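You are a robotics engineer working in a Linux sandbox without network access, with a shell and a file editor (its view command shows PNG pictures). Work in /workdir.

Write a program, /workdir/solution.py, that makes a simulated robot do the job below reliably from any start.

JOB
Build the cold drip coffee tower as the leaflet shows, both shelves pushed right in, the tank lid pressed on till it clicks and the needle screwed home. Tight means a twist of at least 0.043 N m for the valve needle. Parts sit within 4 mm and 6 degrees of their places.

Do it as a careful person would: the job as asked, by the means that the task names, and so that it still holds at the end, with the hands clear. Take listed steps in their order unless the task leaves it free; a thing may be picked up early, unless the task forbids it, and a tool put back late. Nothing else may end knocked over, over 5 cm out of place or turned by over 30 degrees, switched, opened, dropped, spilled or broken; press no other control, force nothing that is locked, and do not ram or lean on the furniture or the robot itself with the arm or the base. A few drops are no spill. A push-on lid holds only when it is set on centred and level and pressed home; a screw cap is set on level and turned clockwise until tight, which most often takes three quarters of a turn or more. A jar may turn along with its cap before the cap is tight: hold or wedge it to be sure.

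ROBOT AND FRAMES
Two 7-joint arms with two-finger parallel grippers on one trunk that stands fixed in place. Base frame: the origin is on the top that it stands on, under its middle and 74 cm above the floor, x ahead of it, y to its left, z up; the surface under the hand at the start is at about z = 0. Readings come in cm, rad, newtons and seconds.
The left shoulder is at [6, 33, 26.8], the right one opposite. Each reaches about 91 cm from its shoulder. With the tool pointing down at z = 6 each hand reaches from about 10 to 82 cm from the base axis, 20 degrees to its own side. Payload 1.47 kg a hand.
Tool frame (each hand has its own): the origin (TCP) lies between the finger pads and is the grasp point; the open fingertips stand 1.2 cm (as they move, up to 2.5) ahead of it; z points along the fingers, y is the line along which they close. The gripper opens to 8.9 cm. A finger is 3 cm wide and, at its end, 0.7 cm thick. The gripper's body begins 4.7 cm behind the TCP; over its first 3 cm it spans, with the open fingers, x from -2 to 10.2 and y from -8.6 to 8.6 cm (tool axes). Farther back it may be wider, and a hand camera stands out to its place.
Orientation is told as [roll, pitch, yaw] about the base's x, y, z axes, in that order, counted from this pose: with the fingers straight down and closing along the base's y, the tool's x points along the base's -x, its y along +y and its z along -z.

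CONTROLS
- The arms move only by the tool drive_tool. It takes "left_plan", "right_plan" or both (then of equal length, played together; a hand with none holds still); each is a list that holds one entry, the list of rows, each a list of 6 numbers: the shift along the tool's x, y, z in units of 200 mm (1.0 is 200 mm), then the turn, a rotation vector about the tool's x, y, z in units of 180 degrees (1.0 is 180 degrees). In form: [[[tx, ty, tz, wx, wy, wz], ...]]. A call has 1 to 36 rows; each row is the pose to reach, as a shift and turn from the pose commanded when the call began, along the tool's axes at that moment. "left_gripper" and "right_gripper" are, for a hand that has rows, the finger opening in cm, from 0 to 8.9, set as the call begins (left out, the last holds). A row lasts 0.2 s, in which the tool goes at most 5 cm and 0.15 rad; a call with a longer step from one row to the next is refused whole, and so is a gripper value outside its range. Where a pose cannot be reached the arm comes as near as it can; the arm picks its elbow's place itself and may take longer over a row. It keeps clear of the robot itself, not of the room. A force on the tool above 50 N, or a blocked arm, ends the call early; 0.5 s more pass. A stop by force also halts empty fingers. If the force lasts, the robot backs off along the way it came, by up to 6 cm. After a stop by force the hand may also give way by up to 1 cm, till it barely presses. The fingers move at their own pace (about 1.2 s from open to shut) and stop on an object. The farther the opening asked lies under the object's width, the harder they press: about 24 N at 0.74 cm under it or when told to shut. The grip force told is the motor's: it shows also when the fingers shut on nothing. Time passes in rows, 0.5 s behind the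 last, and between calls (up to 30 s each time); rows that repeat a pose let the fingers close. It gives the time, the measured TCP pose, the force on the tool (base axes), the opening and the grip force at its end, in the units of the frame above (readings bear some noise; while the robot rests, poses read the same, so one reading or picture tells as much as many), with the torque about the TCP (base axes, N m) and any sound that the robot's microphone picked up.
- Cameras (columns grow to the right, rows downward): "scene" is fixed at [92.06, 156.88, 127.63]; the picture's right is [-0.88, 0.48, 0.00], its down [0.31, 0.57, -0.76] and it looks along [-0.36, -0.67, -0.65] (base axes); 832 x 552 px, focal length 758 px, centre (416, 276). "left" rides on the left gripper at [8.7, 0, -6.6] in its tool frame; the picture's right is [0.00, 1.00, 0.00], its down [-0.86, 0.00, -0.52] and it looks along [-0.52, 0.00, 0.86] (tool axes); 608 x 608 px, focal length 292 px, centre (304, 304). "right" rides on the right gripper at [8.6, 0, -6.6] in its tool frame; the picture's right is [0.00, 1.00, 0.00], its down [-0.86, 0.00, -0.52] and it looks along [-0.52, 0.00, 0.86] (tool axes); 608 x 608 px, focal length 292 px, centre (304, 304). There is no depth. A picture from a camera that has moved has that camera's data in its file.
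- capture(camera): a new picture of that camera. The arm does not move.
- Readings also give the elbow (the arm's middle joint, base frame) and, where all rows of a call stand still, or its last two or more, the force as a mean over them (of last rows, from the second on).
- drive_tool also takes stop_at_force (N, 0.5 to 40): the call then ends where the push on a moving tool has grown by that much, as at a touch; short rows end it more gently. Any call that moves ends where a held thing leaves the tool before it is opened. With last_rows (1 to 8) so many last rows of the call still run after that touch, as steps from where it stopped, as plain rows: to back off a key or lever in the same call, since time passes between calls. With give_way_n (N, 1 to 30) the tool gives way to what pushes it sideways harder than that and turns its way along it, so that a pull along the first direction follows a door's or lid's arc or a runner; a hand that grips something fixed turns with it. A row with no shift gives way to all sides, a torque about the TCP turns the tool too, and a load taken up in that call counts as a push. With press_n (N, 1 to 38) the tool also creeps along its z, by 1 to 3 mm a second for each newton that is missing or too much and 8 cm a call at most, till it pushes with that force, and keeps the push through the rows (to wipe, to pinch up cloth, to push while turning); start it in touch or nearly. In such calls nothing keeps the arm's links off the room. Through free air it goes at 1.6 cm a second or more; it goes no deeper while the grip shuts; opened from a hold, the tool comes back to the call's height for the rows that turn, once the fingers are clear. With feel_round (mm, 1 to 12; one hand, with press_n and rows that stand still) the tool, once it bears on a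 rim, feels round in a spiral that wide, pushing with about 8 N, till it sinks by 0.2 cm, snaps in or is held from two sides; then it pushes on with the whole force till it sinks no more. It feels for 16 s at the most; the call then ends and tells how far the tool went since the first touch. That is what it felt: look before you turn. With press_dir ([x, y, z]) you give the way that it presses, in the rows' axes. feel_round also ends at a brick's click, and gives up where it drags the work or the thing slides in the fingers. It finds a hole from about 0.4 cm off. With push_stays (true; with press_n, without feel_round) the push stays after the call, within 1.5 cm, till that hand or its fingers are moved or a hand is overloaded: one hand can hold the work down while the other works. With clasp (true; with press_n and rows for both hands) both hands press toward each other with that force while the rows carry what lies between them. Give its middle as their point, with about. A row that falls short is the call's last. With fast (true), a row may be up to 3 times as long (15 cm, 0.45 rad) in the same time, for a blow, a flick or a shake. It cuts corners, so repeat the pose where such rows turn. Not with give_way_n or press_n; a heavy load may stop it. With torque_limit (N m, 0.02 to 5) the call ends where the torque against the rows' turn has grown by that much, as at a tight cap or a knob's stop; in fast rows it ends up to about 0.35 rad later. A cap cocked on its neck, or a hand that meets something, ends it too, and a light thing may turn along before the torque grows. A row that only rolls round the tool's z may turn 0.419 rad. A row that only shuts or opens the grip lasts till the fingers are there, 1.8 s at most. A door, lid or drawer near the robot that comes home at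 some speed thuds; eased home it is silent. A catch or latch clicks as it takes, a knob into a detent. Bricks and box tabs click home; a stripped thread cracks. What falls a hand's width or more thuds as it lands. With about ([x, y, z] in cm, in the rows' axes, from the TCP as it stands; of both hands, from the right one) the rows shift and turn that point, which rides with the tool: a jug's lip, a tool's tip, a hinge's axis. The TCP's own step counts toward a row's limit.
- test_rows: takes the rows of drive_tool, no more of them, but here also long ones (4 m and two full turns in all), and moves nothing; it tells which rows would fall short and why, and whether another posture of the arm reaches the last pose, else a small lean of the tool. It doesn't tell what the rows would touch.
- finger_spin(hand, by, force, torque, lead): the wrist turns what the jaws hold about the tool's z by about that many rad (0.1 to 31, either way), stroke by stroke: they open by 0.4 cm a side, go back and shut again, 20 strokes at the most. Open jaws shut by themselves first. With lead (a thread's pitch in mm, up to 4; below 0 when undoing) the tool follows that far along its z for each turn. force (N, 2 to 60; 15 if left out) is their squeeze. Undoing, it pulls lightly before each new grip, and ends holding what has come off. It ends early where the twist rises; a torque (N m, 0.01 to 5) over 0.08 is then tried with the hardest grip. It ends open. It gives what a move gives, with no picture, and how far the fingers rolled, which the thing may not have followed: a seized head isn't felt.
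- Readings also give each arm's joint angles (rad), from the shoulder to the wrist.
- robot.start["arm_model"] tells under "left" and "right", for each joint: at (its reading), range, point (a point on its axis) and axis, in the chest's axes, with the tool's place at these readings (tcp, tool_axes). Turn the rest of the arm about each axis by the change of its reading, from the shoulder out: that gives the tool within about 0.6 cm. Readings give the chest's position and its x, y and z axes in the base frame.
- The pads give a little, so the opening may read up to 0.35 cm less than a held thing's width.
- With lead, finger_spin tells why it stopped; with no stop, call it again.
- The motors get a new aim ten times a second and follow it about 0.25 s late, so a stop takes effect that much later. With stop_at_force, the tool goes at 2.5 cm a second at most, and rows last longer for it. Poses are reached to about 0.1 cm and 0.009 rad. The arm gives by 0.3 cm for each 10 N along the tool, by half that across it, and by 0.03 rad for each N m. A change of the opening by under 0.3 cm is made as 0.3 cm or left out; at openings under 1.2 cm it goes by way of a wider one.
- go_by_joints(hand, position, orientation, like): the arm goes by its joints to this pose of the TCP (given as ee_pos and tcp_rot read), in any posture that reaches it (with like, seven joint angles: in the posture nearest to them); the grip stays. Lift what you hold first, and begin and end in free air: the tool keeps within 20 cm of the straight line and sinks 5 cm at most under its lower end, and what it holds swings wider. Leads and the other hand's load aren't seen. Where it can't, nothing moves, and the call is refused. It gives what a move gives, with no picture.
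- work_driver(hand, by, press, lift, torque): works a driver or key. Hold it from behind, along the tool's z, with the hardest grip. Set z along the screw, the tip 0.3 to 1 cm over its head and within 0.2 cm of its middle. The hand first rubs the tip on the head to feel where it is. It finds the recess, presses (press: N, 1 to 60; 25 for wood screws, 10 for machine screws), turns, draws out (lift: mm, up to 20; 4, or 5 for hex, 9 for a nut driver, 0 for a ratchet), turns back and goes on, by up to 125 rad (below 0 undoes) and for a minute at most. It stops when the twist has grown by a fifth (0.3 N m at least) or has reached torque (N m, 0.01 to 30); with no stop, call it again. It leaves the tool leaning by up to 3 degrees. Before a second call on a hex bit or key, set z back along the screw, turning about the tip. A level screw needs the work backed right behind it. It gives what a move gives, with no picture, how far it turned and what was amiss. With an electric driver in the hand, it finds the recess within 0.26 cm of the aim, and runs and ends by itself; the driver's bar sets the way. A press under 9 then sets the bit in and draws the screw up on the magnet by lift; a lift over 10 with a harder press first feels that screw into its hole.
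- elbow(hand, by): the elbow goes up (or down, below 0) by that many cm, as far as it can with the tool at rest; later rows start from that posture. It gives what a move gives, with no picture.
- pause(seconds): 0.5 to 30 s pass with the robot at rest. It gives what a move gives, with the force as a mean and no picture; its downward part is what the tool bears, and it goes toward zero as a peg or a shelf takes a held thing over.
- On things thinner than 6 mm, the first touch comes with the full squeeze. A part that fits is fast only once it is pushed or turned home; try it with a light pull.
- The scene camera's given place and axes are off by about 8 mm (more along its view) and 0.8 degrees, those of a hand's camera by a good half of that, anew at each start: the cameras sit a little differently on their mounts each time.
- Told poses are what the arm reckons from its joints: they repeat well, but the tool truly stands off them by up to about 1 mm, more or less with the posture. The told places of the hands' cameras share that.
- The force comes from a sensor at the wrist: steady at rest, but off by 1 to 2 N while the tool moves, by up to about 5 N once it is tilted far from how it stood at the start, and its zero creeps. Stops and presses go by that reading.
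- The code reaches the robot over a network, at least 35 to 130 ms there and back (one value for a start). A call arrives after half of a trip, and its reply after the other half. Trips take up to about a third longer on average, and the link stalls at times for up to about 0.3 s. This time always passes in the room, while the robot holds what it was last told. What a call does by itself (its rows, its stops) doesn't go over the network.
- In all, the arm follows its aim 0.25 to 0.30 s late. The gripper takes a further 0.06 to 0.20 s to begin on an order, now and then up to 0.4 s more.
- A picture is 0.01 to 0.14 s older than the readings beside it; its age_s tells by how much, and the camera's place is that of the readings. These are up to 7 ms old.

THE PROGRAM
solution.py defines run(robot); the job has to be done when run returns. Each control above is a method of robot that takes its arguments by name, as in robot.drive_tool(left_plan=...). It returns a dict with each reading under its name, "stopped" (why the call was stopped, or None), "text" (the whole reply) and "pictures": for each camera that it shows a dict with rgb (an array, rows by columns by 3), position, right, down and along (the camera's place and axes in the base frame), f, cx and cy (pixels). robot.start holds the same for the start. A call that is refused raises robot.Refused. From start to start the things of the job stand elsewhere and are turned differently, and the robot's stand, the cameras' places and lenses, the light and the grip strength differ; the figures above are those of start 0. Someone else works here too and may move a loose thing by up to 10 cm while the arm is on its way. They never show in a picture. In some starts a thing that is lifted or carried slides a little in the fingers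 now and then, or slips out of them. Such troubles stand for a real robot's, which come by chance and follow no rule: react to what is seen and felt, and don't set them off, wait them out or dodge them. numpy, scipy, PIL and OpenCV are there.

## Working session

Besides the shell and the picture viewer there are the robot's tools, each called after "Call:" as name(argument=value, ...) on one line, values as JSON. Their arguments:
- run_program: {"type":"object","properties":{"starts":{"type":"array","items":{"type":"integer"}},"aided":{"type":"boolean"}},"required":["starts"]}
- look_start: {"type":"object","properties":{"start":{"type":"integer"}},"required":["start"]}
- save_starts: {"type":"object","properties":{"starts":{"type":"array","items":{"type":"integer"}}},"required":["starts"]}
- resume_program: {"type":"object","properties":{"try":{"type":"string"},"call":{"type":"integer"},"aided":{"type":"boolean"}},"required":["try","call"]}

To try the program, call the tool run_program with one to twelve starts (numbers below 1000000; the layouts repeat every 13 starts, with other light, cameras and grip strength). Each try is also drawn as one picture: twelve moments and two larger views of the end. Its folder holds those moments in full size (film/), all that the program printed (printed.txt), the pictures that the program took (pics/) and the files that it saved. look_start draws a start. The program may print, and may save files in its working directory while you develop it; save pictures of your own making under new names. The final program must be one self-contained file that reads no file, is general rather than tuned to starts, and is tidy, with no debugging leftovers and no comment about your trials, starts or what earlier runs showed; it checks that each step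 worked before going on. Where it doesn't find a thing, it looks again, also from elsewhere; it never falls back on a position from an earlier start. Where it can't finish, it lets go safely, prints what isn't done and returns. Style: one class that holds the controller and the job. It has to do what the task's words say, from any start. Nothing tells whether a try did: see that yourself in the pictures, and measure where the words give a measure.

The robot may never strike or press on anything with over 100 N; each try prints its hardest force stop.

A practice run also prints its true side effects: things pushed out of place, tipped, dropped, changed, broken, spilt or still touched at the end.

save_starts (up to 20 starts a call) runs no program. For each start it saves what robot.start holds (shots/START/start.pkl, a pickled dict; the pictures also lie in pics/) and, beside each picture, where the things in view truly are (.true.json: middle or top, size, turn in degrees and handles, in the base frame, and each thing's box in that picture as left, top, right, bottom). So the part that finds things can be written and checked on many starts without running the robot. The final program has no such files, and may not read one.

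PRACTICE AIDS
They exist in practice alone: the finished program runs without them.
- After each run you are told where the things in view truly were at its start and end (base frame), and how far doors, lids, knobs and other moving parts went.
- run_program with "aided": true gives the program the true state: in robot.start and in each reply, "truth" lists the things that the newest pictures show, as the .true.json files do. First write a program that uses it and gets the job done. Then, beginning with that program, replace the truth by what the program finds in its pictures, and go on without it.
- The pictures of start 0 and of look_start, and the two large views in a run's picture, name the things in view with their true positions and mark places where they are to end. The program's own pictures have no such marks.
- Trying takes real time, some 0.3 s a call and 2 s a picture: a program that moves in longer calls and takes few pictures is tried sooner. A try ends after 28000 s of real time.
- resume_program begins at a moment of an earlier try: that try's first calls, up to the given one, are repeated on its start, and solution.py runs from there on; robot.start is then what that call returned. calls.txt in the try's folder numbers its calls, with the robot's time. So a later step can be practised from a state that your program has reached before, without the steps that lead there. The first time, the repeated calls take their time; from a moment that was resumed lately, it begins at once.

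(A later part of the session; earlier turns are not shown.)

```bash
cd /workdir; ls; ls dev; wc -l dev/*.py; cat dev/core.py
```

```text
dev
dev_old1
dev_old2
dev_old3
dev_old4
pics
runs
shots
solution.py
start0
__pycache__
all.sh
build.py
built_046.py
cal.py
core.py
dbg.py
drop.py
ed.py
exp.py
fake.py
fallen.py
fitdev.py
full.py
holds.py
job.py
k.py
layouts.pkl
lib.py
mont.py
mounts011.pkl
offline.py
ortho.py
ov.py
see.py
slip.py
st_at_needle.pkl
st_at_needle031.pkl
st_basket.pkl
st_basket_held.pkl
st_carafe.pkl
st_collar.pkl
st_collar_held.pkl
st_firstupright.pkl
st_firstupright_held.pkl
st_glass.pkl
st_glass_held.pkl
st_lid.pkl
st_lid028.pkl
st_lid_held.pkl
st_lowershelf.pkl
st_lowershelf_held.pkl
st_needle_held.pkl
st_needle_held029.pkl
st_needle_in.pkl
st_needle_in030.pkl
st_nozzle.pkl
st_nozzle_held.pkl
st_plate.pkl
st_plate023.pkl
st_plate_held.pkl
st_pressed.pkl
st_ring.pkl
st_ring_held.pkl
st_secondupright.pkl
st_secondupright_held.pkl
st_survey.pkl
st_survey1.pkl
st_tank.pkl
st_tank_held.pkl
st_uppershelf.pkl
st_uppershelf_held.pkl
surv.py
tip.py
    36 dev/build.py
  1602 dev/built_046.py
    26 dev/cal.py
   431 dev/core.py
    73 dev/dbg.py
    27 dev/drop.py
     7 dev/ed.py
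    73 dev/exp.py
    76 dev/fake.py
    21 dev/fallen.py
    78 dev/fitdev.py
     5 dev/full.py
    18 dev/holds.py
   839 dev/job.py
    10 dev/k.py
   105 dev/lib.py
    14 dev/mont.py
    36 dev/offline.py
    11 dev/ortho.py
    47 dev/ov.py
   417 dev/see.py
    20 dev/slip.py
    26 dev/surv.py
    38 dev/tip.py
  4036 total
import numpy as np
from scipy.spatial import ConvexHull
from scipy.spatial.transform import Rotation

UP = np.array([0.0, 0.0, 1.0])
TOOL_DOWN = np.diag([-1.0, 1.0, -1.0])
HANDS = ("left", "right")
FULL_OPEN = 8.9
TURNS = np.arange(12) * np.pi / 6
JOINT_BOUNDS = np.array([(-3.0, -1.2, -2.0, 0.3, -3.2, -1.7, -3.2), (3.0, 1.9, 2.0, 3.2, 3.2, 3.0, 3.2)])

MAST = np.array([(0, 0, 3, 6.0), (0, 0, 10, 5.0), (-9, 0, 11, 3.5)]
                + [(-1 - 19 * t, 0, 12 + 76 * t, 3.0) for t in np.linspace(0, 1.2, 20)])


def unit(v):
    v = np.asarray(v, float)
    return v / np.linalg.norm(v, axis=-1, keepdims=True)


def heading(angle):
    return np.array([np.cos(angle), np.sin(angle), 0.0])


def frame(position=(0, 0, 0), rotation=np.eye(3)):
    pose = np.eye(4)
    pose[:3, :3], pose[:3, 3] = rotation, position
    return pose


def spin(axis, angle):
    return Rotation.from_euler(axis, angle).as_matrix()


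def standing(position, yaw=0.0):
    return frame(position, spin("z", yaw))


def tool_pose(position, yaw, lean=0.0):
    """Fingers down, the camera toward yaw + pi; a positive lean lifts the camera's side."""
    return frame(position, spin("z", yaw) @ spin("y", lean) @ TOOL_DOWN)


def shifted(pose, offset):
    return frame(offset) @ pose


def apply(pose, points):
    return np.asarray(points, float) @ pose[:3, :3].T + pose[:3, 3]


def yaw_of(pose):
    return np.arctan2(pose[1, 0], pose[0, 0])


def tip_length(opening):
    """How far the fingertips stand ahead of the TCP."""
    return np.sqrt(5.5 ** 2 - (opening / 2 - 0.9) ** 2) - 3.0


def hand_balls(opening):
    """Spheres (x, y, z, radius) that cover the hand, in the tool frame."""
    half, tip = opening / 2, tip_length(opening)
    side = [(x, half + 0.45, tip - 0.6, 0.6) for x in (-0.95, 0, 0.95)]
    side += [(x, half + 0.75, tip - z, 0.85) for x in (-0.7, 0.7) for z in (1.8, 3.2, 4.6)]
    side += [(0, half + 2.5, tip - 6, 1.2), (0, 4.5 + 0.72 * half, -4.7 - 0.4 * half, 1.2),
             (0, 3, -6.8, 2.5), (0, 2.1, -10, 3.1)]
    middle = [(0, 0, -6.8, 2.5), (0, 0, -13.5, 4.4), (9.1, 0, -7.7, 2.0),
              (6.6, 0, -9.6, 0.9), (4.9, 0, -10.7, 0.9), (-4.2, 0.7, -9.4, 1.5), (-4.2, -0.7, -9.4, 1.5), (-4.2, 0, -11.2, 1.9)]
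    return np.array(side + [(x, -y, z, r) for x, y, z, r in side] + middle)


def solid(pose, centre, half, radius=0.0):
    """A box with half sizes `half`, widened by `radius` in its x-y plane."""
    return np.r_[apply(pose, centre), np.linalg.inv(pose[:3, :3]).T.ravel(), half, radius]


def distance_to(solids, points):
    """Signed distance from each point to the nearest solid."""
    points = np.asarray(points)
    nearest = np.full(points.shape[:-1], 1e3)
    for s in solids:
        d = np.abs((points - s[:3]) @ s[3:12].reshape(3, 3)) - s[12:15]
        flat = (np.hypot(np.maximum(d[..., 0], 0), np.maximum(d[..., 1], 0))
                + np.minimum(np.maximum(d[..., 0], d[..., 1]), 0) - s[15])
        nearest = np.minimum(nearest, np.hypot(np.maximum(flat, 0), np.maximum(d[..., 2], 0))
                             + np.minimum(np.maximum(flat, d[..., 2]), 0))
    return nearest


def ball_gap(a, b):
    """Least gap between two sets of spheres, for each posture."""
    d = np.linalg.norm(a[..., :, None, :3] - b[..., None, :, :3], axis=-1)
    return (d - a[..., :, None, 3] - b[..., None, :, 3]).min(axis=(-1, -2))


class OutOfReach(RuntimeError):
    """The hand cannot get to where it is wanted."""


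class Core:
    def __init__(self, robot):
        self.robot = robot
        self.state = dict(robot.start)
        self.rng = np.random.default_rng(0)
        self.chains = {hand: self.read_chain(hand) for hand in HANDS}
        self.aims = {hand: self.measured(hand) for hand in HANDS}
        self.hand = "left"
        self.things = {}
        self.astray = {}
        self.held = None
        self.load = np.zeros((0, 4))
        self.room = self.leeway = None
        self.shunned = []
        self.sounds = ""

    # ---- readings ----

    def call(self, control, **arguments):
        reply = getattr(self.robot, control)(**arguments)
        self.state.update(reply)
        self.sounds += str(reply.get("heard") or "")
        if reply.get("stopped"):
            self.aims[self.hand] = self.measured()
            if self.held and "left the tool" in reply["stopped"]:
                self.lose()
        return reply

    def lose(self):
        """Notes that the held thing is gone, and where to look for it."""
        self.astray[self.held] = self.measured()[:3, 3] * [1, 1, 0]
        self.held, self.load = None, np.zeros((0, 4))
        raise RuntimeError("it slipped out of the fingers")

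    def reading(self, name, hand=None):
        return np.array(self.state[f"{hand or self.hand}_{name}"], float)

    def measured(self, hand=None):
        turn = Rotation.from_euler("xyz", self.reading("tcp_rot", hand)).as_matrix()
        return frame(self.reading("ee_pos", hand), turn @ TOOL_DOWN)

    @property
    def aim(self):
        return self.aims[self.hand]

    # ---- kinematics ----

    def read_chain(self, hand):
        model = self.state["arm_model"][hand]
        chest = frame(self.state["chest position"], np.transpose(self.state["chest axes"]))
        axes = unit(model["axis"]) @ chest[:3, :3].T
        tool = frame(model["tcp"], Rotation.from_matrix(np.transpose(model["tool_axes"])).as_matrix())
        low, high = np.clip(np.transpose(model["range"]), *JOINT_BOUNDS)
        return dict(at=np.array(model["at"]), low=low, high=high, axes=axes, tool=chest @ tool,
                    points=apply(chest, model["point"]), side=np.sign(axes[0, 2]),
                    cross=np.cross(np.eye(3), axes[:, None]))

    def forward(self, q, hand=None):
        """Tool poses, joint points and joint axes for an array of postures."""
        chain = self.chains[hand or self.hand]
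        change = (np.atleast_2d(q) - chain["at"])[..., None, None]
        cross = chain["cross"]
        turns = np.eye(3) + np.sin(change) * cross + (1 - np.cos(change)) * (cross @ cross)
        pose = np.tile(np.eye(4), (len(turns), 1, 1))
        points, axes = np.zeros((2, len(turns), 7, 3))
        for j in range(7):
            points[:, j] = pose[:, :3, :3] @ chain["points"][j] + pose[:, :3, 3]
            axes[:, j] = pose[:, :3, :3] @ chain["axes"][j]
            pose[:, :3, :3] = pose[:, :3, :3] @ turns[:, j]
            pose[:, :3, 3] = points[:, j] - pose[:, :3, :3] @ chain["points"][j]
        return pose @ chain["tool"], points, axes

    def inverse(self, goals, q, rounds):
        """Moves each posture by least joint motion to its goal; tells which got there."""
        chain = self.chains[self.hand]
        q = np.array(q, float)
        for _ in range(rounds):
            poses, points, axes = self.forward(q)
            turn = Rotation.from_matrix(goals[:, :3, :3] @ poses[:, :3, :3].transpose(0, 2, 1))
            error = np.c_[(goals[:, :3, 3] - poses[:, :3, 3]) / 25, turn.as_rotvec()]
            levers = np.cross(axes, poses[:, None, :3, 3] - points) / 25
            jacobian = np.concatenate([levers, axes], axis=2)
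            normal = jacobian.transpose(0, 2, 1) @ jacobian + 1e-3 * np.eye(6)
            step = (jacobian @ np.linalg.solve(normal, error[..., None]))[..., 0]
            q += step / np.maximum(1, np.abs(step).max(axis=1, keepdims=True) / 0.4)
            q[:, 4::2] = (q[:, 4::2] + np.pi) % (2 * np.pi) - np.pi
            q[:, :4] = np.clip(q[:, :4], chain["low"][:4], chain["high"][:4])
        inside = np.all((q > chain["low"] + 0.07) & (q < chain["high"] - 0.07), axis=1)
        return q, inside & (np.linalg.norm(error, axis=1) < 4e-3)

    def arm_balls(self, q, hand=None):
        """Tool poses, and spheres over the arm: seven up to the upper arm, the elbow, the rest."""
        poses, p, a = self.forward(q, hand)
        side = self.chains[hand or self.hand]["side"]
        shoulder, upper, elbow, wrist = p[:, 0], p[:, 2] - p[:, 0], p[:, 3], p[:, 4]
        fore, back = -side * a[:, 4], -poses[:, :3, 2]
        balls = [(shoulder - 22 * UP, 5.8), (shoulder - 15 * UP, 5.2), (shoulder - 8 * UP, 5.2),
                 (shoulder, 5.4), (shoulder + 7.5 * side * a[:, 1], 5.4),
                 (shoulder + 0.27 * upper + 6 * side * a[:, 1], 5.4),
                 (shoulder + 0.5 * upper + side * a[:, 1], 5.4), (shoulder + 0.75 * upper, 5.2),
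                 (elbow, 5.4), (elbow - 6.5 * side * a[:, 3], 5.4),
                 (wrist + 28 * fore - 4 * side * a[:, 3], 5.4), (wrist + 21 * fore, 5.0),
                 (wrist + 14 * fore, 5.0), (wrist + 7 * fore - 4 * side * a[:, 5], 4.5),
                 (wrist - 5 * side * a[:, 5], 4.8), (wrist + side * a[:, 5], 4.6),
                 (poses[:, :3, 3] + 24.5 * back, 5.0), (poses[:, :3, 3] + 18.5 * back, 4.2)]
        return poses, np.stack([np.c_[c, np.full(len(c), r)] for c, r in balls], axis=1)

    # ---- keeping clear ----

    def obstacles(self, without=()):
        return [s for name, pose in self.things.items() if name not in without
                for s in self.solids_of(name, pose)]

    def carried_balls(self, poses, opening):
        local = np.vstack([hand_balls(opening), self.load])
        centres = local[:, :3] @ poses[:, :3, :3].transpose(0, 2, 1) + poses[:, None, :3, 3]
        return np.concatenate([centres, np.broadcast_to(local[:, 3:], centres.shape[:2] + (1,))], axis=2)

    def hand_gap(self, poses, opening, near=()):
        """Gap between the hand with its load and all things but those that it works on."""
        balls = self.carried_balls(poses, opening)
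        return (distance_to(self.obstacles(near), balls[..., :3]) - balls[..., 3]).min(axis=1)

    def arm_gap(self, q, opening):
        """Gap between the arm and the things, the table, the walls and the rest of the robot."""
        other = HANDS[self.hand == "left"]
        other_pose, other_arm = self.arm_balls(self.reading("joint angles", other), other)
        other_hand = hand_balls(FULL_OPEN)
        fixed = np.vstack([MAST, other_arm[0], np.c_[apply(other_pose[0], other_hand[:, :3]), other_hand[:, 3]]])
        poses, arm = self.arm_balls(q)
        outer = np.concatenate([arm[:, 12:], self.carried_balls(poses, opening)], axis=1)
        links = arm[:, 6:]
        gaps = [(distance_to(self.obstacles(), arm[:, 4:, :3]) - arm[:, 4:, 3]).min(axis=1) - 0.5,
                (links[..., 2] - links[..., 3]).min(axis=1) - 1,
                ball_gap(links, fixed) - 1, ball_gap(outer, fixed) - 1, ball_gap(outer, arm[:, :8]) - 1.4]
        gaps += [20 * np.abs(q - posture).max(axis=1) - 3 for posture in self.shunned]
        gaps += [(leeway - balls[..., :2] @ self.room[:, :2].T - self.room[:, 2]).min(axis=(1, 2))
                 for balls, leeway in ((arm[:, 7:12], 2), (outer, self.leeway))]
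        return np.min(gaps, axis=0)

    def mark_room(self):
        """The walls are not measured, so the elbows keep to the hull of places that are surely free."""
        spots = [chain["points"][0] + 11 * heading(a) for chain in self.chains.values()
                 for a in TURNS]
        spots += [s[:3] + corner * s[12:15] @ s[3:12].reshape(3, 3).T for s in self.obstacles()
                  for corner in np.array([(1, 1, 0), (1, -1, 0), (-1, 1, 0), (-1, -1, 0)])]
        spots += [self.robot.start[f"{hand}_ee_pos"] for hand in HANDS] + [(36, 38, 0), (36, -38, 0)]
        spots = np.array(spots)[:, :2]
        sides = ConvexHull(spots).equations
        # The hand may go farther out, but not on the side to which the leaflet turns its back.
        backs = [heading(yaw_of(self.things["leaflet"]) + np.pi / 2 + skew)[:2]
                 for skew in (-0.2, 0, 0.2) if "leaflet" in self.things]
        self.room = np.vstack([sides, *[(*back, -max(spots @ back)) for back in backs]])
        self.leeway = np.repeat([11, 4.5], [len(sides), len(backs)])

    def choose(self, routes, opening, near=(), costs=0.0, least=0.3):
        """Picks the best of some routes of tool poses; gives its index and first posture."""
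        routes = np.array(routes)
        gaps = self.hand_gap(routes.reshape(-1, 4, 4), opening, near).reshape(routes.shape[:2]).min(axis=1)
        costs = costs + np.maximum(0, 2.5 - gaps) ** 2
        order = [i for i in np.argsort(costs) if gaps[i] > least]
        if not order:
            raise OutOfReach("there is no room for the hand")
        index, q = np.zeros(0, int), np.zeros((0, 7))
        for attempt in range(7):
            fresh = self.rng.choice(order[:12 * (attempt + 1)], 300 - len(index))
            index, q = np.r_[index, fresh], np.r_[q, self.guesses(routes[fresh, 0])]
            q, cost = self.postures(routes[index], q, opening)
            cost += costs[index]
            ranked = np.argsort(cost)
            best = ranked[0]
            if cost[best] < (2.5, 4, 6, 12, 12, 12, 50)[attempt] + costs[order[0]]:
                return index[best], q[best]
            kept = np.tile(ranked[:15], 10)
            index, q = index[kept], q[kept] + 0.3 * self.rng.normal(size=(150, 7)) * (np.arange(150) >= 15)[:, None]
        raise OutOfReach("no free posture reaches there")

    def guesses(self, poses):
        """Random postures, some with the wrist turned over, from which to seek these poses."""
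        chain = self.chains[self.hand]
        toward = poses[:, :2, 3] - chain["points"][0, :2]
        spread = self.rng.choice([0.15, 0.5, 1.0], (len(poses), 1)) * [1, 0.5, 1.2, 0.3, 1.4, 0.5, 0]
        q = [0, 0.1, 0, 1.8, 0, 1.2, 0] + spread * self.rng.normal(size=(len(poses), 7))
        q[:, 0] += chain["side"] * np.arctan2(toward[:, 1], toward[:, 0])
        q[1::4, 4:6] = self.rng.uniform((-3, -1), (3, 0), (len(q[1::4]), 2))
        q[::10] = self.reading("joint angles")
        return q

    def postures(self, routes, guesses, opening):
        """The posture near each guess at which its route begins, and the cost of going on from there."""
        chain, now = self.chains[self.hand], self.reading("joint angles")
        first, good = self.inverse(routes[:, 0], guesses, 30)
        q, cost = first.copy(), np.where(good, 0.0, 1e4)
        for poses in routes.transpose(1, 0, 2, 3):
            alive = np.flatnonzero(cost < 1e4)
            if not len(alive):
                break
            moved, good = self.inverse(poses[alive], q[alive], 6)
            good &= np.abs(moved - q[alive]).max(axis=1) < 1.0
            gap = self.arm_gap(moved, opening)
            slack = np.minimum(moved - chain["low"], chain["high"] - moved).min(axis=1)
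            strain = (0.4 * np.maximum(0, 3.5 - gap) ** 2 + 100 * (gap < 0.8) + 8 * np.maximum(0, 0.4 - slack)
                      + 4 * np.maximum(0, 1.0 - moved[:, 3]) + 0.5 * np.abs(moved[:, [2, 4]]).sum(axis=1)
                      + 4 * np.maximum(0, 0.35 - np.abs(moved[:, 5])) + 4 * (moved[:, 5] < 0))
            cost[alive] = np.where(good, np.maximum(cost[alive], strain), 1e4)
            q[alive] = moved
        return first, cost + 0.15 * np.abs(first - now).sum(axis=1) + (8 if self.held else 2) * (first[:, 5] * now[5] < 0)

    def gaps_along(self, a, b):
        """Tool poses and gaps along the straight way between two postures."""
        q = np.linspace(a, b, int(np.abs(b - a).max() / 0.04) + 2)
        opening = float(self.reading("opening"))
        poses = self.forward(q)[0]
        balls = self.carried_balls(poses, opening)
        return q, poses, np.min([self.arm_gap(q, opening) + 1, self.hand_gap(poses, opening),
                                 (balls[..., 2] - balls[..., 3]).min(axis=1) - 5.5], axis=0)

    def find_way(self, start, goal, sway):
        """Postures with free straight ways between them, on which the tool tilts by `sway` at most."""
        ends = [min(2.5, gap - 0.2 * abs(gap)) for gap in (self.gaps_along(q, q)[2][0] for q in (start, goal))]
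        ups = self.forward([start, goal])[0][:, 2, :3]
        sway += np.arccos(min(1, ups[0] @ ups[1])) / 2

        def reach(a, b):
            """How far the straight way from a to b is free."""
            q, poses, gaps = self.gaps_along(a, b)
            need = np.min([np.full(len(q), 2.5)] + [end + 5 * np.abs(q - at).max(axis=1)
                                                   for end, at in zip(ends, (start, goal))], axis=0)
            free = (gaps >= np.where(need > 0, need, need - 1)) & ((poses[:, 2, :3] @ ups.T).max(axis=1) > np.cos(sway))
            return b if free.all() else q[max(0, free.argmin() - 2)]

        def grow(tree, target):
            way = min(tree, key=lambda w: np.abs(w[-1] - target).sum())
            new = reach(way[-1], target)
            if np.abs(new - way[-1]).max() > 0.1 or new is target:
                tree.append(way + [new])
                return tree[-1]
            return None

        if reach(start, goal) is goal:
            return [start, goal]
        trees, spread = ([[start]], [[goal]]), np.linspace(0.15, 1.1, 1200)[:, None]
        targets = start + (goal - start) * np.clip(self.rng.uniform(-0.3, 1.3, (len(spread), 1)), 0, 1)
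        poses = self.forward(targets)[0]
        level = Rotation.from_rotvec(np.cross(poses[:, :3, :3] @ unit(ups.sum(axis=0)), UP))
        poses[::2, :3, :3] = (level.as_matrix() @ poses[:, :3, :3])[::2]
        poses[:, :3, 3] += spread * (self.rng.normal(size=(len(spread), 3)) * [16, 16, 10] + 10 * UP)
        targets, good = self.inverse(poses, targets + 0.6 * spread * self.rng.normal(size=targets.shape), 12)
        for attempt, target in enumerate(targets[good & (self.arm_gap(targets, FULL_OPEN) > 1.5)]):
            mine = grow(trees[attempt % 2], target)
            theirs = mine and grow(trees[1 - attempt % 2], mine[-1])
            if theirs and theirs[-1] is mine[-1]:
                way = theirs + mine[-2::-1] if attempt % 2 else mine + theirs[-2::-1]
                short = [0]
                while short[-1] < len(way) - 1:
                    short.append(next(j for j in range(len(way) - 1, short[-1], -1)
                                      if j == short[-1] + 1 or reach(way[short[-1]], way[j]) is way[j]))
                return [way[j] for j in short]
        return None

    # ---- moving ----

    def travel(self, way):
        """Goes through some postures in short legs, on which the robot takes no ways of its own; tells whether it could."""
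        for a, b in zip(way, way[1:]):
            stride = np.array([1, 1, 1, 1, 1, 1, 1.6]) * (0.7 if min(a[5], b[5]) > 0.5 else 0.35)
            for q in np.linspace(a, b, int(np.abs((b - a) / stride).max()) + 2)[1:]:
                if not self.take_posture(q):
                    self.shunned.append(q)
                    return False
                planned, reached = self.arm_balls([q, self.reading("joint angles")])[1]
                if np.abs(reached - planned).max() > 5:
                    return False
        return True

    def take_posture(self, q):
        """Goes to a posture by the joints; tells whether the robot found a way."""
        pose = self.forward(q)[0][0]
        angles = Rotation.from_matrix(pose[:3, :3] @ TOOL_DOWN).as_euler("xyz")
        try:
            reply = self.call("go_by_joints", hand=self.hand, position=pose[:3, 3].tolist(),
                              orientation=angles.tolist(), like=q.tolist())
        except self.robot.Refused:
            return False
        if reply["stopped"]:
            raise RuntimeError(f"the arm was stopped on its way: {reply['stopped']}")
        self.aims[self.hand] = pose
        return True

    def go(self, routes, opening, near=(), costs=0.0, least=0.3):
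        """Goes round all known things to the first pose of the best route; gives that route's index."""
        costs, self.shunned = costs + np.zeros(len(routes)), []
        for sway in (0.3, 0.5, 1.9, 1.9, 1.9):
            index, posture = self.choose(routes, opening, near, costs, least)
            now = self.reading("joint angles")
            way = self.find_way(now, posture, 1.9 if now[5] * posture[5] < 0 else sway + 0.6 * (not self.held))
            if way and self.travel(way):
                return index
            costs[index] += 3
        raise OutOfReach("no free way leads there")

    def line(self, goal, step=3.0, opening=None, hold=0, **limits):
        """Drives the tool straight to a pose; tells whether one of the limits stopped it on the way."""
        while True:
            start = self.aim
            change = np.linalg.inv(start) @ goal
            shift, turn = change[:3, 3], Rotation.from_matrix(change[:3, :3]).as_rotvec()
            count = int(max(np.linalg.norm(shift) / step, np.linalg.norm(turn) / min(0.12, step / 10))) + 1
            parts = np.minimum(np.arange(1, min(count + hold, 36) + 1) / count, 1)
            rows = np.outer(parts, np.r_[shift / 20, turn / np.pi])
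            arguments = {f"{self.hand}_plan": [rows.tolist()], **limits}
            if opening is not None:
                arguments[f"{self.hand}_gripper"] = float(opening)
            reply = self.call("drive_tool", **arguments)
            stopped, done = reply["stopped"] or "", parts[-1]
            if "left the tool" in stopped:
                continue
            if "short by" in reply["text"] or stopped and not limits:
                self.aims[self.hand] = self.measured()
                raise (RuntimeError if stopped else OutOfReach)(f"the tool fell short of its pose {stopped}")
            if stopped:
                if "on the row's line" not in stopped or not shift.any():
                    return True
                done = (np.linalg.inv(start) @ self.measured())[:3, 3] @ shift / (shift @ shift)
            self.aims[self.hand] = start @ frame(shift * done, Rotation.from_rotvec(turn * done).as_matrix())
            if stopped or done == 1:
                return bool(stopped)

    def grip(self, opening):
        self.line(self.aim, opening=opening)
        return float(self.reading("opening"))
```

```bash
cd /workdir; cat dev/see.py
```

```text
from functools import lru_cache

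import cv2
from core import *

# Colours against the table top: log brightness, log red/green, log blue/green, and their spreads.
COLOURS = {
    "table": (-0.08, 0.0, 0.0, 0.19, 0.018, 0.02),
    "glass": (0.05, -0.055, 0.0, 0.22, 0.02, 0.025),
    "white": (0.5, 0.01, 0.0, 0.15, 0.03, 0.035),
    "paper": (0.35, 0.045, -0.07, 0.22, 0.02, 0.03),
    "slate": (-0.5, -0.018, 0.045, 0.16, 0.018, 0.022),
    "rubber": (-0.9, 0.02, 0.05, 0.28, 0.022, 0.028),
    "coffee": (-1.0, 0.11, -0.02, 0.3, 0.035, 0.035),
    "teal": (-0.2, -0.52, 0.03, 0.35, 0.16, 0.05),
    "blue": (-0.2, -0.23, 0.22, 0.3, 0.07, 0.07),
    "gold": (-0.15, 0.18, -0.78, 0.5, 0.13, 0.22),
    "brown": (-0.5, 0.22, -0.14, 0.25, 0.04, 0.05),
    "wood": (-0.15, 0.26, -0.37, 0.4, 0.045, 0.085),
}
LABELS = {name: i for i, name in enumerate([*COLOURS, "other", "hidden"])}
LABELS["coffee"] = LABELS["rubber"]


def disc(radius, bottom, top, x=0.0):
    return (x, 0, bottom, top, radius, radius, radius)


SOCKET, POINT = disc(0.8, 3.2, 4.5, 5.5), disc(0.09, 0, 0.7)
# Each shape: its colour, its slabs and its holes, as x, y, bottom, top, half sizes, corner radius.
SHAPES = {
    "base": ("slate", [(0, 0, 0, 2.6, 8.49, 5.99, 0.8)],
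             [disc(3.0, 1, 2.6), (-5.2, 0, 1, 2.6, 0.65, 2.05, 0), (5.2, 0, 1, 2.6, 0.65, 2.05, 0)]),
    "block": ("wood", [(0, 0, 0, 2.3, 8.5, 4, 0.8), SOCKET], []),
    "upright": ("wood", [(0, y, low, high, 0.6, half, 0.05) for y, low, high, half in (
        (0, 10.85, 21.3, 3), (0, 0, 1.7, 2), (0, 1.7, 9.7, 3), (1.95, 9.7, 10.85, 1.05), (1.95, 21.3, 22.45, 1.05),
        (0, 22.45, 23.6, 3), (0, 23.6, 24.5, 2.1))], []),
    "shelf": ("wood", [(0, 0, 0, 1, 7.59, 2.99, 0.5), (0, -4.2, 0, 1, 1.39, 1.99, 0.5)],
              [disc(2.06, -1, 1), (-5.2, 2.4, -1, 1, 0.65, 1.6, 0), (5.2, 2.4, -1, 1, 0.65, 1.6, 0)]),
    "carafe": ("glass", [disc(2.88, 0, 7.2)], [disc(2.68, 1, 7.2)]),
    "ring": ("white", [disc(2.88, 0.8, 1.7), disc(2.52, 0, 0.8)], [disc(2.05, 1, 1.7)]),
    "collar": ("rubber", [disc(2.59, 0.8, 1.8), disc(1.98, 0, 0.8)], [disc(1.65, 0, 1.8)]),
    "glass": ("glass", [disc(2.48, 1.6, 6.1), disc(1.52, 0, 1.6)], [disc(2.28, 2, 6.1)]),
    "basket": ("coffee", [disc(2.67, 3, 4), disc(2.13, 0, 3)], [disc(1.88, 3, 4)]),
    "plate": ("teal", [disc(2.4, 0.6, 0.9), disc(1.75, 0, 0.6), disc(0.65, 0.9, 2.4)], []),
    "nozzle": ("gold", [disc(2.59, 1.15, 2.3), disc(1.98, 0, 1.15)], [disc(1.65, 1, 2.3)]),
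    "tank": ("blue", [disc(2.88, 1.1, 7.1), disc(1.52, 0, 1.1)], [disc(2.68, 2, 7.1)]),
    "lid": ("brown", [disc(2.89, 0.7, 1.6), disc(2.55, 0, 0.7)], [disc(0.4, 0, 1.6)]),
    "needle": ("gold", [disc(1.18, 7, 8.5), disc(0.273, 0.6, 7), POINT], []),
    "leaflet": ("paper", [(0, 0, -0.3, 0, 21, 14.85, 0.05)], []),
}
RACK_SLOTS = (0.0, -5.5)
SHAPES["rack"] = ("wood", SHAPES["block"][1] + [(x, 0, 2.3, 25.1, 0.6, 3, 0.05) for x in RACK_SLOTS], [])
CLEAR, FLAT = ("carafe", "glass", "tank"), ("ring", "collar", "nozzle", "lid")
AT_REST = {"needle": frame((7.67, 0, 0.21), spin("y", -1.43)), "leaflet": frame((0, 0, 13.6), spin("x", 1.04))}
# The tilts, in degrees, at which a part that has fallen over may come to rest.
FALLS = {**dict.fromkeys(CLEAR + FLAT, (90, 180)), "basket": (78, 180), "plate": (143,), "upright": (90, -90)}
# Further colours in which bare metal and glass may show, by kind and by whether it has fallen over.
ALIKE = {("needle", False): ["wood"], ("basket", True): ["table", "slate", "glass"],
         ("carafe", True): ["white"], ("glass", True): ["white"]}
CAMERA = frame((8.65, 0, -6.57), spin("y", -0.543) @ spin("z", np.pi / 2))
ON_TABLE = np.array([1.0, 1.0, 0, 0, 0, 0.1])


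def kind_of(name):
    return name.split()[-1]


def layer_of(kind):
    return "print" if kind == "leaflet" else "labels"


def apart(a, b):
    return np.linalg.norm(a[:2, 3] - b[:2, 3])


def nudge(change):
    return frame(change[:3], Rotation.from_rotvec(change[3:]).as_matrix())


def solids(slabs, pose=np.eye(4)):
    return [solid(pose, (x, y, (low + high) / 2), (half_x - r, half_y - r, (high - low) / 2), r)
            for x, y, low, high, half_x, half_y, r in slabs]


@lru_cache(None)
def outline(slab, spacing):
    """Points round a slab's footprint, and their outward normals."""
    def steps(length):
        count = round(length / spacing)
        return (np.arange(count) + 0.5) / max(count, 1)

    x, y, _, _, half_x, half_y, radius = slab
    inner, rows = np.array([half_x - radius, half_y - radius, 0]), []
    for k, signs in enumerate([(1, 1, 0), (-1, 1, 0), (-1, -1, 0), (1, -1, 0)]):
        corner, side = inner * signs + (x, y, 0), 2 * inner[k % 2]
        rows += [(corner, heading((k + t) * np.pi / 2)) for t in steps(radius * np.pi / 2)]
        rows += [(corner + t * side * heading((k + 2) * np.pi / 2), heading((k + 1) * np.pi / 2)) for t in steps(side)]
    centres, normals = np.reshape(rows, (-1, 2, 3)).transpose(1, 0, 2)
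    return centres + radius * normals, normals


def in_material(kind, points):
    _, slabs, holes = SHAPES[kind]
    return (distance_to(solids(slabs), points) < 0) & (distance_to(solids(holes), points) > 0)


@lru_cache(None)
def rims(kind):
    """Points and tangents of a shape's level edges."""
    _, slabs, holes = SHAPES[kind]
    edges = []
    for slab, level, outward in ([(s, k, 1) for s in slabs for k in (2, 3)] + [(h, 3, -1) for h in holes]):
        points, normals = outline(slab, 0.03 if slab == POINT else {"leaflet": 1.0, "upright": 0.12}.get(kind, 0.25))
        points, out, away = points + slab[level] * UP, 0.05 * outward * normals, 0.05 * UP * (2 * level - 5)
        sharp = in_material(kind, points - out - away) & ~in_material(kind, points + out - away)
        sharp &= ~in_material(kind, points - out + away)
        edges.append(np.c_[points, np.cross(UP, normals)][sharp])
    return np.vstack(edges)


def edges_from(kind, eye):
    """A shape's level edges and its upright outlines, as seen from a point in its own frame."""
    edges = [rims(kind)]
    for slab in SHAPES[kind][1]:
        points = outline(slab, 0.04)[0]
        bearing = np.angle(((points - eye) @ [1, 1j, 0]) / ((points.mean(axis=0) - eye) @ [1, 1j, 0]))
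        if np.ptp(bearing) < 3:
            edges += [[np.r_[points[i] + z * UP, UP]] for i in (bearing.argmin(), bearing.argmax())
                      for z in np.arange(slab[2] + 0.25, slab[3] - 0.2, 0.3)]
    return np.vstack(edges)


def height_of(name):
    return max(slab[3] for slab in SHAPES[kind_of(name)][1])


def waist_of(kind):
    """The middle of a shape's first slab, which is its widest."""
    return UP * np.mean(SHAPES[kind][1][0][2:4])


def resting(kind, fall=0):
    """The pose of a thing on the table as it is meant to stand, or else tipped by some degrees."""
    if not fall:
        return AT_REST.get(kind, np.eye(4))
    turn = spin("y", np.radians(fall))
    corners = [(side * slab[4], 0, z) for slab in SHAPES[kind][1] for side in (1, -1) for z in slab[2:4]]
    return frame((-turn[0, 2] * height_of(kind) / 2, 0, -min(corners @ turn[2])), turn)


@lru_cache(None)
def probes(kind, fall=0):
    """Points where a resting shape shows its colours, those colours, and points just clear of it."""
    colour, slabs, holes = SHAPES[kind]
    rest = resting(kind, fall)
    if kind == "basket":
        colour, slabs, holes = ("white", slabs, holes) if fall else (colour, [disc(1.8, 3.7, 4)], [])
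    elif kind in (*FLAT, "plate", "needle"):
        slabs = slabs[:-1] if kind == "needle" else slabs[:1]
    pick, inside, colours = np.random.default_rng(0).choice, [], []
    for slab in slabs:
        size, height = max(slab[4:6]), slab[3] - slab[2]
        points, normals = outline(slab, size / 5)
        inset = size if slab == SOCKET or size < 0.3 else 3.3 if kind == "leaflet" else min(0.15 * size, 0.8, *slab[4:6])
        within = np.vstack([points - inset * normals + z * UP
                            for z in np.linspace(slab[3] - 0.1, slab[2] + 0.1, int(height / 1.2) + 1)])
        within = within[(distance_to(solids(holes), within) > 0) | (kind in CLEAR)]
        inside += list(pick(within, 48 // len(slabs)))
        colours += [LABELS["gold" if slab == SOCKET else colour]] * (48 // len(slabs))
    level = apply(rest, waist_of(kind))[2]
    grid = np.mgrid[-20:20:0.3, -20:20:0.3, level:level + 1].reshape(3, -1).T
    around = grid[np.abs(distance_to(solids(SHAPES[kind][1], rest), grid) - min(0.6 + 0.65 * level, 3)) < 0.2]
    if kind == "leaflet":
        around = apply(rest, points + 3.2 * normals)
    return apply(rest, inside), np.array(colours), pick(around, 32)


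def tint_of(rgb):
    logs = np.log(cv2.GaussianBlur(rgb.astype(np.float32), (0, 0), 1.0) + 8)
    return np.dstack([logs.mean(axis=2), logs[..., 0] - logs[..., 1], logs[..., 2] - logs[..., 1]])


def label_colours(rgb, table):
    """Names the colour of each pixel, given about how the table top shows in this camera."""
    tint = tint_of(rgb)
    coarse = tint[::4, ::4]
    grey = np.all(np.abs(coarse - table) < (0.35, 0.018, 0.018), axis=2)
    tint -= np.median(coarse[grey], axis=0) if grey.sum() > 2000 else table
    grey = np.all(np.abs(coarse) < [0.45, 0.025, 0.025], axis=2).astype(np.float32)
    light = cv2.GaussianBlur(grey * coarse[..., 0], (0, 0), 8) / (cv2.GaussianBlur(grey, (0, 0), 8) + 0.05)
    tint[..., 0] -= cv2.resize(light, tint.shape[1::-1])
    costs = [cv2.transform(((tint - c[:3]) / c[3:]) ** 2, np.full((1, 3), 0.5)) + np.log(c[3:].prod())
             for c in np.array(list(COLOURS.values()), np.float32)]
    nearest = np.argmin(costs + [np.full(tint.shape[:2], 2.0, np.float32)], axis=0)
    nearest[(rgb.max(axis=2) > 246) & (rgb.min(axis=2) > 180)] = LABELS["white"]
    return np.array(list(LABELS.values()), np.uint8)[nearest]


def label_print(rgb):
    """Labels as paper the wide patches that are dense with fine dark marks."""
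    light = np.log(cv2.GaussianBlur(rgb.astype(np.float32), (0, 0), 0.7).mean(axis=2) + 8)
    ink = cv2.morphologyEx(light, cv2.MORPH_BLACKHAT, np.ones((7, 7))) > 0.15
    dense = (cv2.GaussianBlur(ink.astype(np.float32), (0, 0), 6) > 0.035).astype(np.uint8)
    return LABELS["paper"] * cv2.morphologyEx(dense, cv2.MORPH_OPEN, cv2.getStructuringElement(cv2.MORPH_ELLIPSE, (41, 41)))


def find_edges(image, pixels, normals, reach):
    """The distance to the clearest edge across each pixel, and that edge's contrast."""
    steps = np.arange(-reach - 1, reach + 1.01, 0.25)
    profile = 0
    for aside in (-1, 0, 1):
        spots = (pixels + aside * normals[:, ::-1] * [-1, 1])[:, None] + steps[:, None] * normals[:, None]
        profile = profile + cv2.remap(image, spots.astype(np.float32), None, cv2.INTER_CUBIC) / 3
    contrast = np.linalg.norm(profile[:, 4:] - profile[:, :-4], axis=2)
    before, here, after = contrast[:, :-2], contrast[:, 1:-1], contrast[:, 2:]
    merit = (here >= after) * (here > before) * np.sqrt(here) * np.exp(-(steps[3:-3] / reach) ** 2 / 2)
    best = np.arange(len(pixels)), merit.argmax(axis=1)
    before, here, after, found = before[best], here[best], after[best], merit[best] > 0
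    between = 0.125 * (before - after) / np.minimum(before - 2 * here + after, -1e-6)
    return (steps[3:-3][best[1]] + between) * found, here * found


class See(Core):
    def __init__(self, robot):
        super().__init__(robot)
        self.mounts = {"left": CAMERA, "right": CAMERA, "scene": np.eye(4)}
        self.table_tints = {}
        self.hold = None

    def solids_of(self, name, pose):
        return solids(SHAPES[kind_of(name)][1], pose)

    # ---- seeing ----

    def look(self, camera=None):
        """A labelled picture from the working hand's camera, or from the one named."""
        camera = camera or self.hand
        picture = self.call("capture", camera=camera)["pictures"][camera]
        rgb = np.ascontiguousarray(picture["rgb"])
        lab = cv2.cvtColor(rgb.astype(np.float32) / 255, cv2.COLOR_RGB2Lab)
        tool = self.measured(camera) if camera in HANDS else frame(
            picture["position"], Rotation.from_matrix(np.c_[picture["right"], picture["down"], picture["along"]]).as_matrix())
        view = dict(hand=camera, tool=tool, f=picture["f"], centre=np.array([picture["cx"], picture["cy"]]) - 0.5,
                    lab=cv2.GaussianBlur(lab, (0, 0), 0.7), rgb=rgb, print=label_print(rgb))
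        view["sight"] = self.sight_of(view)
        if camera not in self.table_tints:
            self.table_tints[camera] = self.table_tint(view)
        view["labels"] = label_colours(rgb, self.table_tints[camera])
        view["labels"][view["sight"] < np.inf] = view["print"][view["sight"] < np.inf] = LABELS["hidden"]
        return view

    def table_tint(self, view):
        """The commonest colour between the arms' feet and the hands' first places, which is the table top's."""
        corners = [chain["points"][0] for chain in self.chains.values()] + [self.robot.start[f"{hand}_ee_pos"] for hand in HANDS]
        spots = self.rng.dirichlet(np.full(4, 0.6), 1500) @ corners * [1, 1, 0]
        tints = self.sample({**view, "tint": tint_of(view["rgb"])}, "tint", spots[self.sample(view, "sight", spots) == np.inf])
        alike = np.all(np.abs(tints[:, None] - tints) < (0.2, 0.012, 0.012), axis=2)
        return np.median(tints[alike[alike.sum(axis=1).argmax()]], axis=0)

    def sight_of(self, view):
        """How far the camera sees at each pixel before the robot is in the way."""
        camera, sight = self.camera(view), np.full(view["lab"].shape[:2], np.inf, np.float32)
        covers, body = [], [MAST]
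        for hand in HANDS:
            arm, balls = self.arm_balls(self.reading("joint angles", hand), hand)[1][0], hand_balls(self.reading("opening", hand))
            balls[:, :3] = apply(self.measured(hand), balls[:, :3])
            if hand == view["hand"]:
                covers = [(0.0, balls[first + np.array(part)]) for first in (0, 13)
                          for part in (range(9), (5, 8, 9), (9, 10), (10, 11))]
                sight[int(view["centre"][1] + 0.78 * view["f"]):] = 0
            body += [arm[:12]] if hand == view["hand"] else [arm, balls]
        covers += [(np.linalg.norm(ball[:3] - camera[:3, 3]), ball[None]) for ball in np.vstack(body)]
        round_ball, drawn = unit(np.random.default_rng(0).normal(size=(150, 3))), sight.copy()
        for distance, balls in sorted(covers, key=lambda cover: -cover[0]):
            points = (balls[:, None, :3] + balls[:, None, 3:] * round_ball).reshape(-1, 3)
            points = points[(points - camera[:3, 3]) @ camera[:3, 2] > 1]
            if len(points):
                cv2.fillConvexPoly(drawn, cv2.convexHull(self.project(view, points).astype(np.int32)), distance)
        sight[:3] = sight[-3:] = sight[:, :3] = sight[:, -3:] = 0
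        return np.minimum(sight, drawn)

    def camera(self, view):
        return view["tool"] @ self.mounts[view["hand"]]

    def project(self, view, points, camera=None):
        camera = self.camera(view) if camera is None else camera
        local = (points - camera[:3, 3]) @ camera[:3, :3]
        return local[..., :2] / np.maximum(local[..., 2:], 0.01) * view["f"] + view["centre"]

    def sample(self, view, layer, points):
        pixels = np.clip(self.project(view, points) + 0.5, 0, np.array(view[layer].shape[1::-1]) - 1).astype(int)
        return view[layer][pixels[..., 1], pixels[..., 0]]

    def visible_edges(self, view, name, pose):
        """Those edges of a thing, in its own frame, that nothing hides from the camera."""
        eye = self.camera(view)[:3, 3]
        edges = edges_from(kind_of(name), apply(np.linalg.inv(pose), eye))
        points = apply(pose, edges[:, :3])
        in_sight = self.sample(view, "sight", points) > np.linalg.norm(points - eye, axis=1)
        edges, points = edges[in_sight], points[in_sight]
        depths = np.r_[0.2, 0.4, np.arange(0.8, 32, 0.8)]
        rays = points[:, None] + np.minimum(depths, np.linalg.norm(eye - points, axis=1)[:, None])[..., None] \
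            * unit(eye - points)[:, None]
        things = {other: at for other, at in self.things.items() if other not in CLEAR and apart(at, pose) < 35}
        if self.held:
            things[self.held] = view["tool"] @ self.hold
        screens = [s for other, at in {**things, name: pose}.items() for s in self.solids_of(other, at)]
        return edges[np.all(distance_to(screens, rays) > -0.03, axis=1)]

    def fit(self, views, name, pose, slack, reach=0.5, pivot=None, mount_slack=np.zeros(6)):
        """Moves a pose, and if asked the camera's mount, till the thing's edges lie on those seen.

        Gives the pose, the mount and the share of the edges that were found.
        """
        pivot = standing(pose[:3, 3], yaw_of(pose)) if pivot is None else pivot
        slack, change = np.r_[slack, mount_slack], np.zeros(12)
        free = np.flatnonzero(slack)

        def moved(change):
            return pivot @ nudge(change[:6]) @ np.linalg.inv(pivot) @ pose

        def pixels(view, points, change):
            return self.project(view, apply(moved(change), points), self.camera(view) @ nudge(change[6:]))

        for stage, share in enumerate((1, 0.7, 0.5, 0.35, 0.2, 0.1, 0, 0)):
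            if stage % 3 == 0:
                visible = [(view, self.visible_edges(view, name, moved(change))) for view in views]
                visible = [(view, edges) for view, edges in visible if len(edges) > 8]
            if not visible:
                return pose, self.mounts[self.hand], 0.0
            rows = []
            for view, edges in visible:
                at = pixels(view, edges[:, :3], change)
                normals = unit(pixels(view, edges[:, :3] + 0.01 * edges[:, 3:], change) - at)[:, ::-1] * [-1, 1]
                distance = np.linalg.norm(apply(moved(change), edges[:, :3]) - self.camera(view)[:3, 3], axis=1)
                width = 1.5 + share * reach * view["f"] / np.median(distance)
                offsets, contrast = find_edges(view["lab"], at, normals, width)
                slopes = [((pixels(view, edges[:, :3], change + 1e-4 * np.eye(12)[j]) - at) * normals).sum(axis=1) / 1e-4
                          for j in free]
                rows.append(np.c_[offsets, contrast, np.full(len(at), width), np.transpose(slopes)])
            rows = np.vstack(rows)
            (offsets, contrast, width), slopes, step = rows[:, :3].T, rows[:, 3:], np.zeros(len(free))
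            for _ in range(6):
                miss = offsets - slopes @ step
                weights = contrast ** 2 / (contrast ** 2 + 2) / (1 + (3 * miss / width) ** 2) ** 1.5 / width ** 2
                step = np.linalg.solve(slopes.T @ (slopes * weights[:, None]) + np.diag(slack[free] ** -2.0),
                                       slopes.T @ (weights * offsets) - change[free] / slack[free] ** 2)
            change[free] += step
        found = np.sum((np.abs(miss) < 0.9) & (contrast > 1.2)) / max(len(miss), 45)
        return moved(change), self.mounts[self.hand] @ nudge(change[6:]), found

    def colour_match(self, views, kind, places, fall=0, level=0.0):
        """How well a thing resting at each place (x, y, yaw) suits the colours in each view."""
        inside, colours, around = probes(kind, fall)
        local = np.vstack([inside, around])
        flat = (places[:, :2] @ [1, 1j])[:, None] + np.exp(1j * places[:, 2:]) * (local @ [1, 1j, 0])
        points = np.dstack([flat.real, flat.imag, np.broadcast_to(local[:, 2] + level, flat.shape)])
        own, matches = colours[0], []
        for view in views:
            on, off = np.split(self.sample(view, layer_of(kind), points), [len(inside)], axis=1)
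            hits = (on == colours) + 0.6 * np.isin(on, [LABELS[colour] for colour in ALIKE.get((kind, bool(fall)), ())])
            filled = hits.sum(axis=1) / (0.7 * (on != LABELS["hidden"]).sum(axis=1) + 0.3 * len(inside))
            matches.append(filled * ((off == LABELS["table"]).mean(axis=1) + 2 * (off != own).mean(axis=1)) / 3)
        return np.array(matches)

    def search(self, views, name, near=None, fall=0):
        """The merit and the pose of the likeliest place for a thing on the table."""
        kind = kind_of(name)
        (inside, colours, _), rest = probes(kind, fall), resting(kind, fall)
        turned = kind not in FALLS or kind == "upright" or fall % 180 > 0
        others = [s for s in self.obstacles([name]) if s[2] - s[14] < 0.5]

        def allowed(places):
            centres = np.c_[places[:, :2], np.ones(len(places))]
            within = np.linalg.norm(centres[:, :2] - ((30, 0) if near is None else near[:2]), axis=1)
            return places[(within < (95 if near is None else 13)) & (distance_to(others, centres) > (1 if turned else 2.2))]

        places, seed = [np.zeros((0, 3))], colours.min()
        for view in views:
            pixels = np.argwhere(view[layer_of(kind)] == seed)[:, ::-1]
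            if len(pixels):
                count, camera = (12000 if turned else 2500) * (1 if near is None else 2), self.camera(view)
                rays = np.c_[(self.rng.choice(pixels, count) - view["centre"]) / view["f"], np.ones(count)]
                rays, probe = rays @ camera[:3, :3].T, self.rng.choice(inside[colours == seed], count)
                hits = camera[:3, 3] + rays * ((probe[:, 2] - camera[2, 3]) / np.minimum(rays[:, 2], -0.01))[:, None]
                yaws = self.rng.uniform(-np.pi, np.pi, count) * turned
                flat = hits @ [1, 1j, 0] - np.exp(1j * yaws) * (probe @ [1, 1j, 0])
                seeds = allowed(np.c_[flat.real, flat.imag, yaws])
                places.append(seeds[np.argsort(-self.colour_match([view], kind, seeds, fall)[0])[:400]])
        places = np.vstack(places)
        if not len(places):
            return 0.0, None
        for spread, keep in ((1.0, 24), (0.5, 12), (0.25, 8), (0.12, 5), (0, 3)):
            ranked, places = places[np.argsort(-(self.colour_match(views, kind, places, fall) ** 2).sum(axis=0))], []
            while len(ranked) and len(places) < keep:
                places.append(ranked[0])
                ranked = ranked[(np.linalg.norm(ranked[:, :2] - ranked[0, :2], axis=1) > 3)
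                                | (np.cos(ranked[:, 2] - ranked[0, 2]) < 0.8)]
            if spread:
                jitter = self.rng.normal(size=(80, 1, 3)) * spread * [1, 1, 0.12 * turned]
                places = allowed((np.reshape(places, (-1, 3)) + jitter * (np.arange(80) > 0)[:, None, None]).reshape(-1, 3))
        best = 0.0, None
        if turned and kind in FALLS:
            # Colours tell little about which way a fallen part points.
            places = [place + (0, 0, np.pi) for place in places[1:]] + places[1:] + [places[0] + (0, 0, a) for a in TURNS]
        for place in places:
            pose, matches = standing((*place[:2], 0), place[2]), self.colour_match(views, kind, place[None], fall)[:, 0]
            shown = [np.mean(self.sample(view, "sight", apply(pose, inside)) == np.inf) > 0.7 for view in views]
            chosen = [i for i in np.argsort(-matches)[:3] if shown[i] or matches[i] == matches.max()]
            fitted, _, found = self.fit([views[i] for i in chosen], name, pose @ rest, ON_TABLE * [1, 1, 1, 1, 1, 2 * turned],
                                        2.5 if kind == "leaflet" else 1.0 if fall else 0.6, pose)
            pose = fitted @ np.linalg.inv(rest)
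            merit = found * self.colour_match(views, kind, np.array([[*pose[:2, 3], yaw_of(pose)]]), fall)[chosen].mean()
            if merit > best[0]:
                best = merit, fitted
        return best
```

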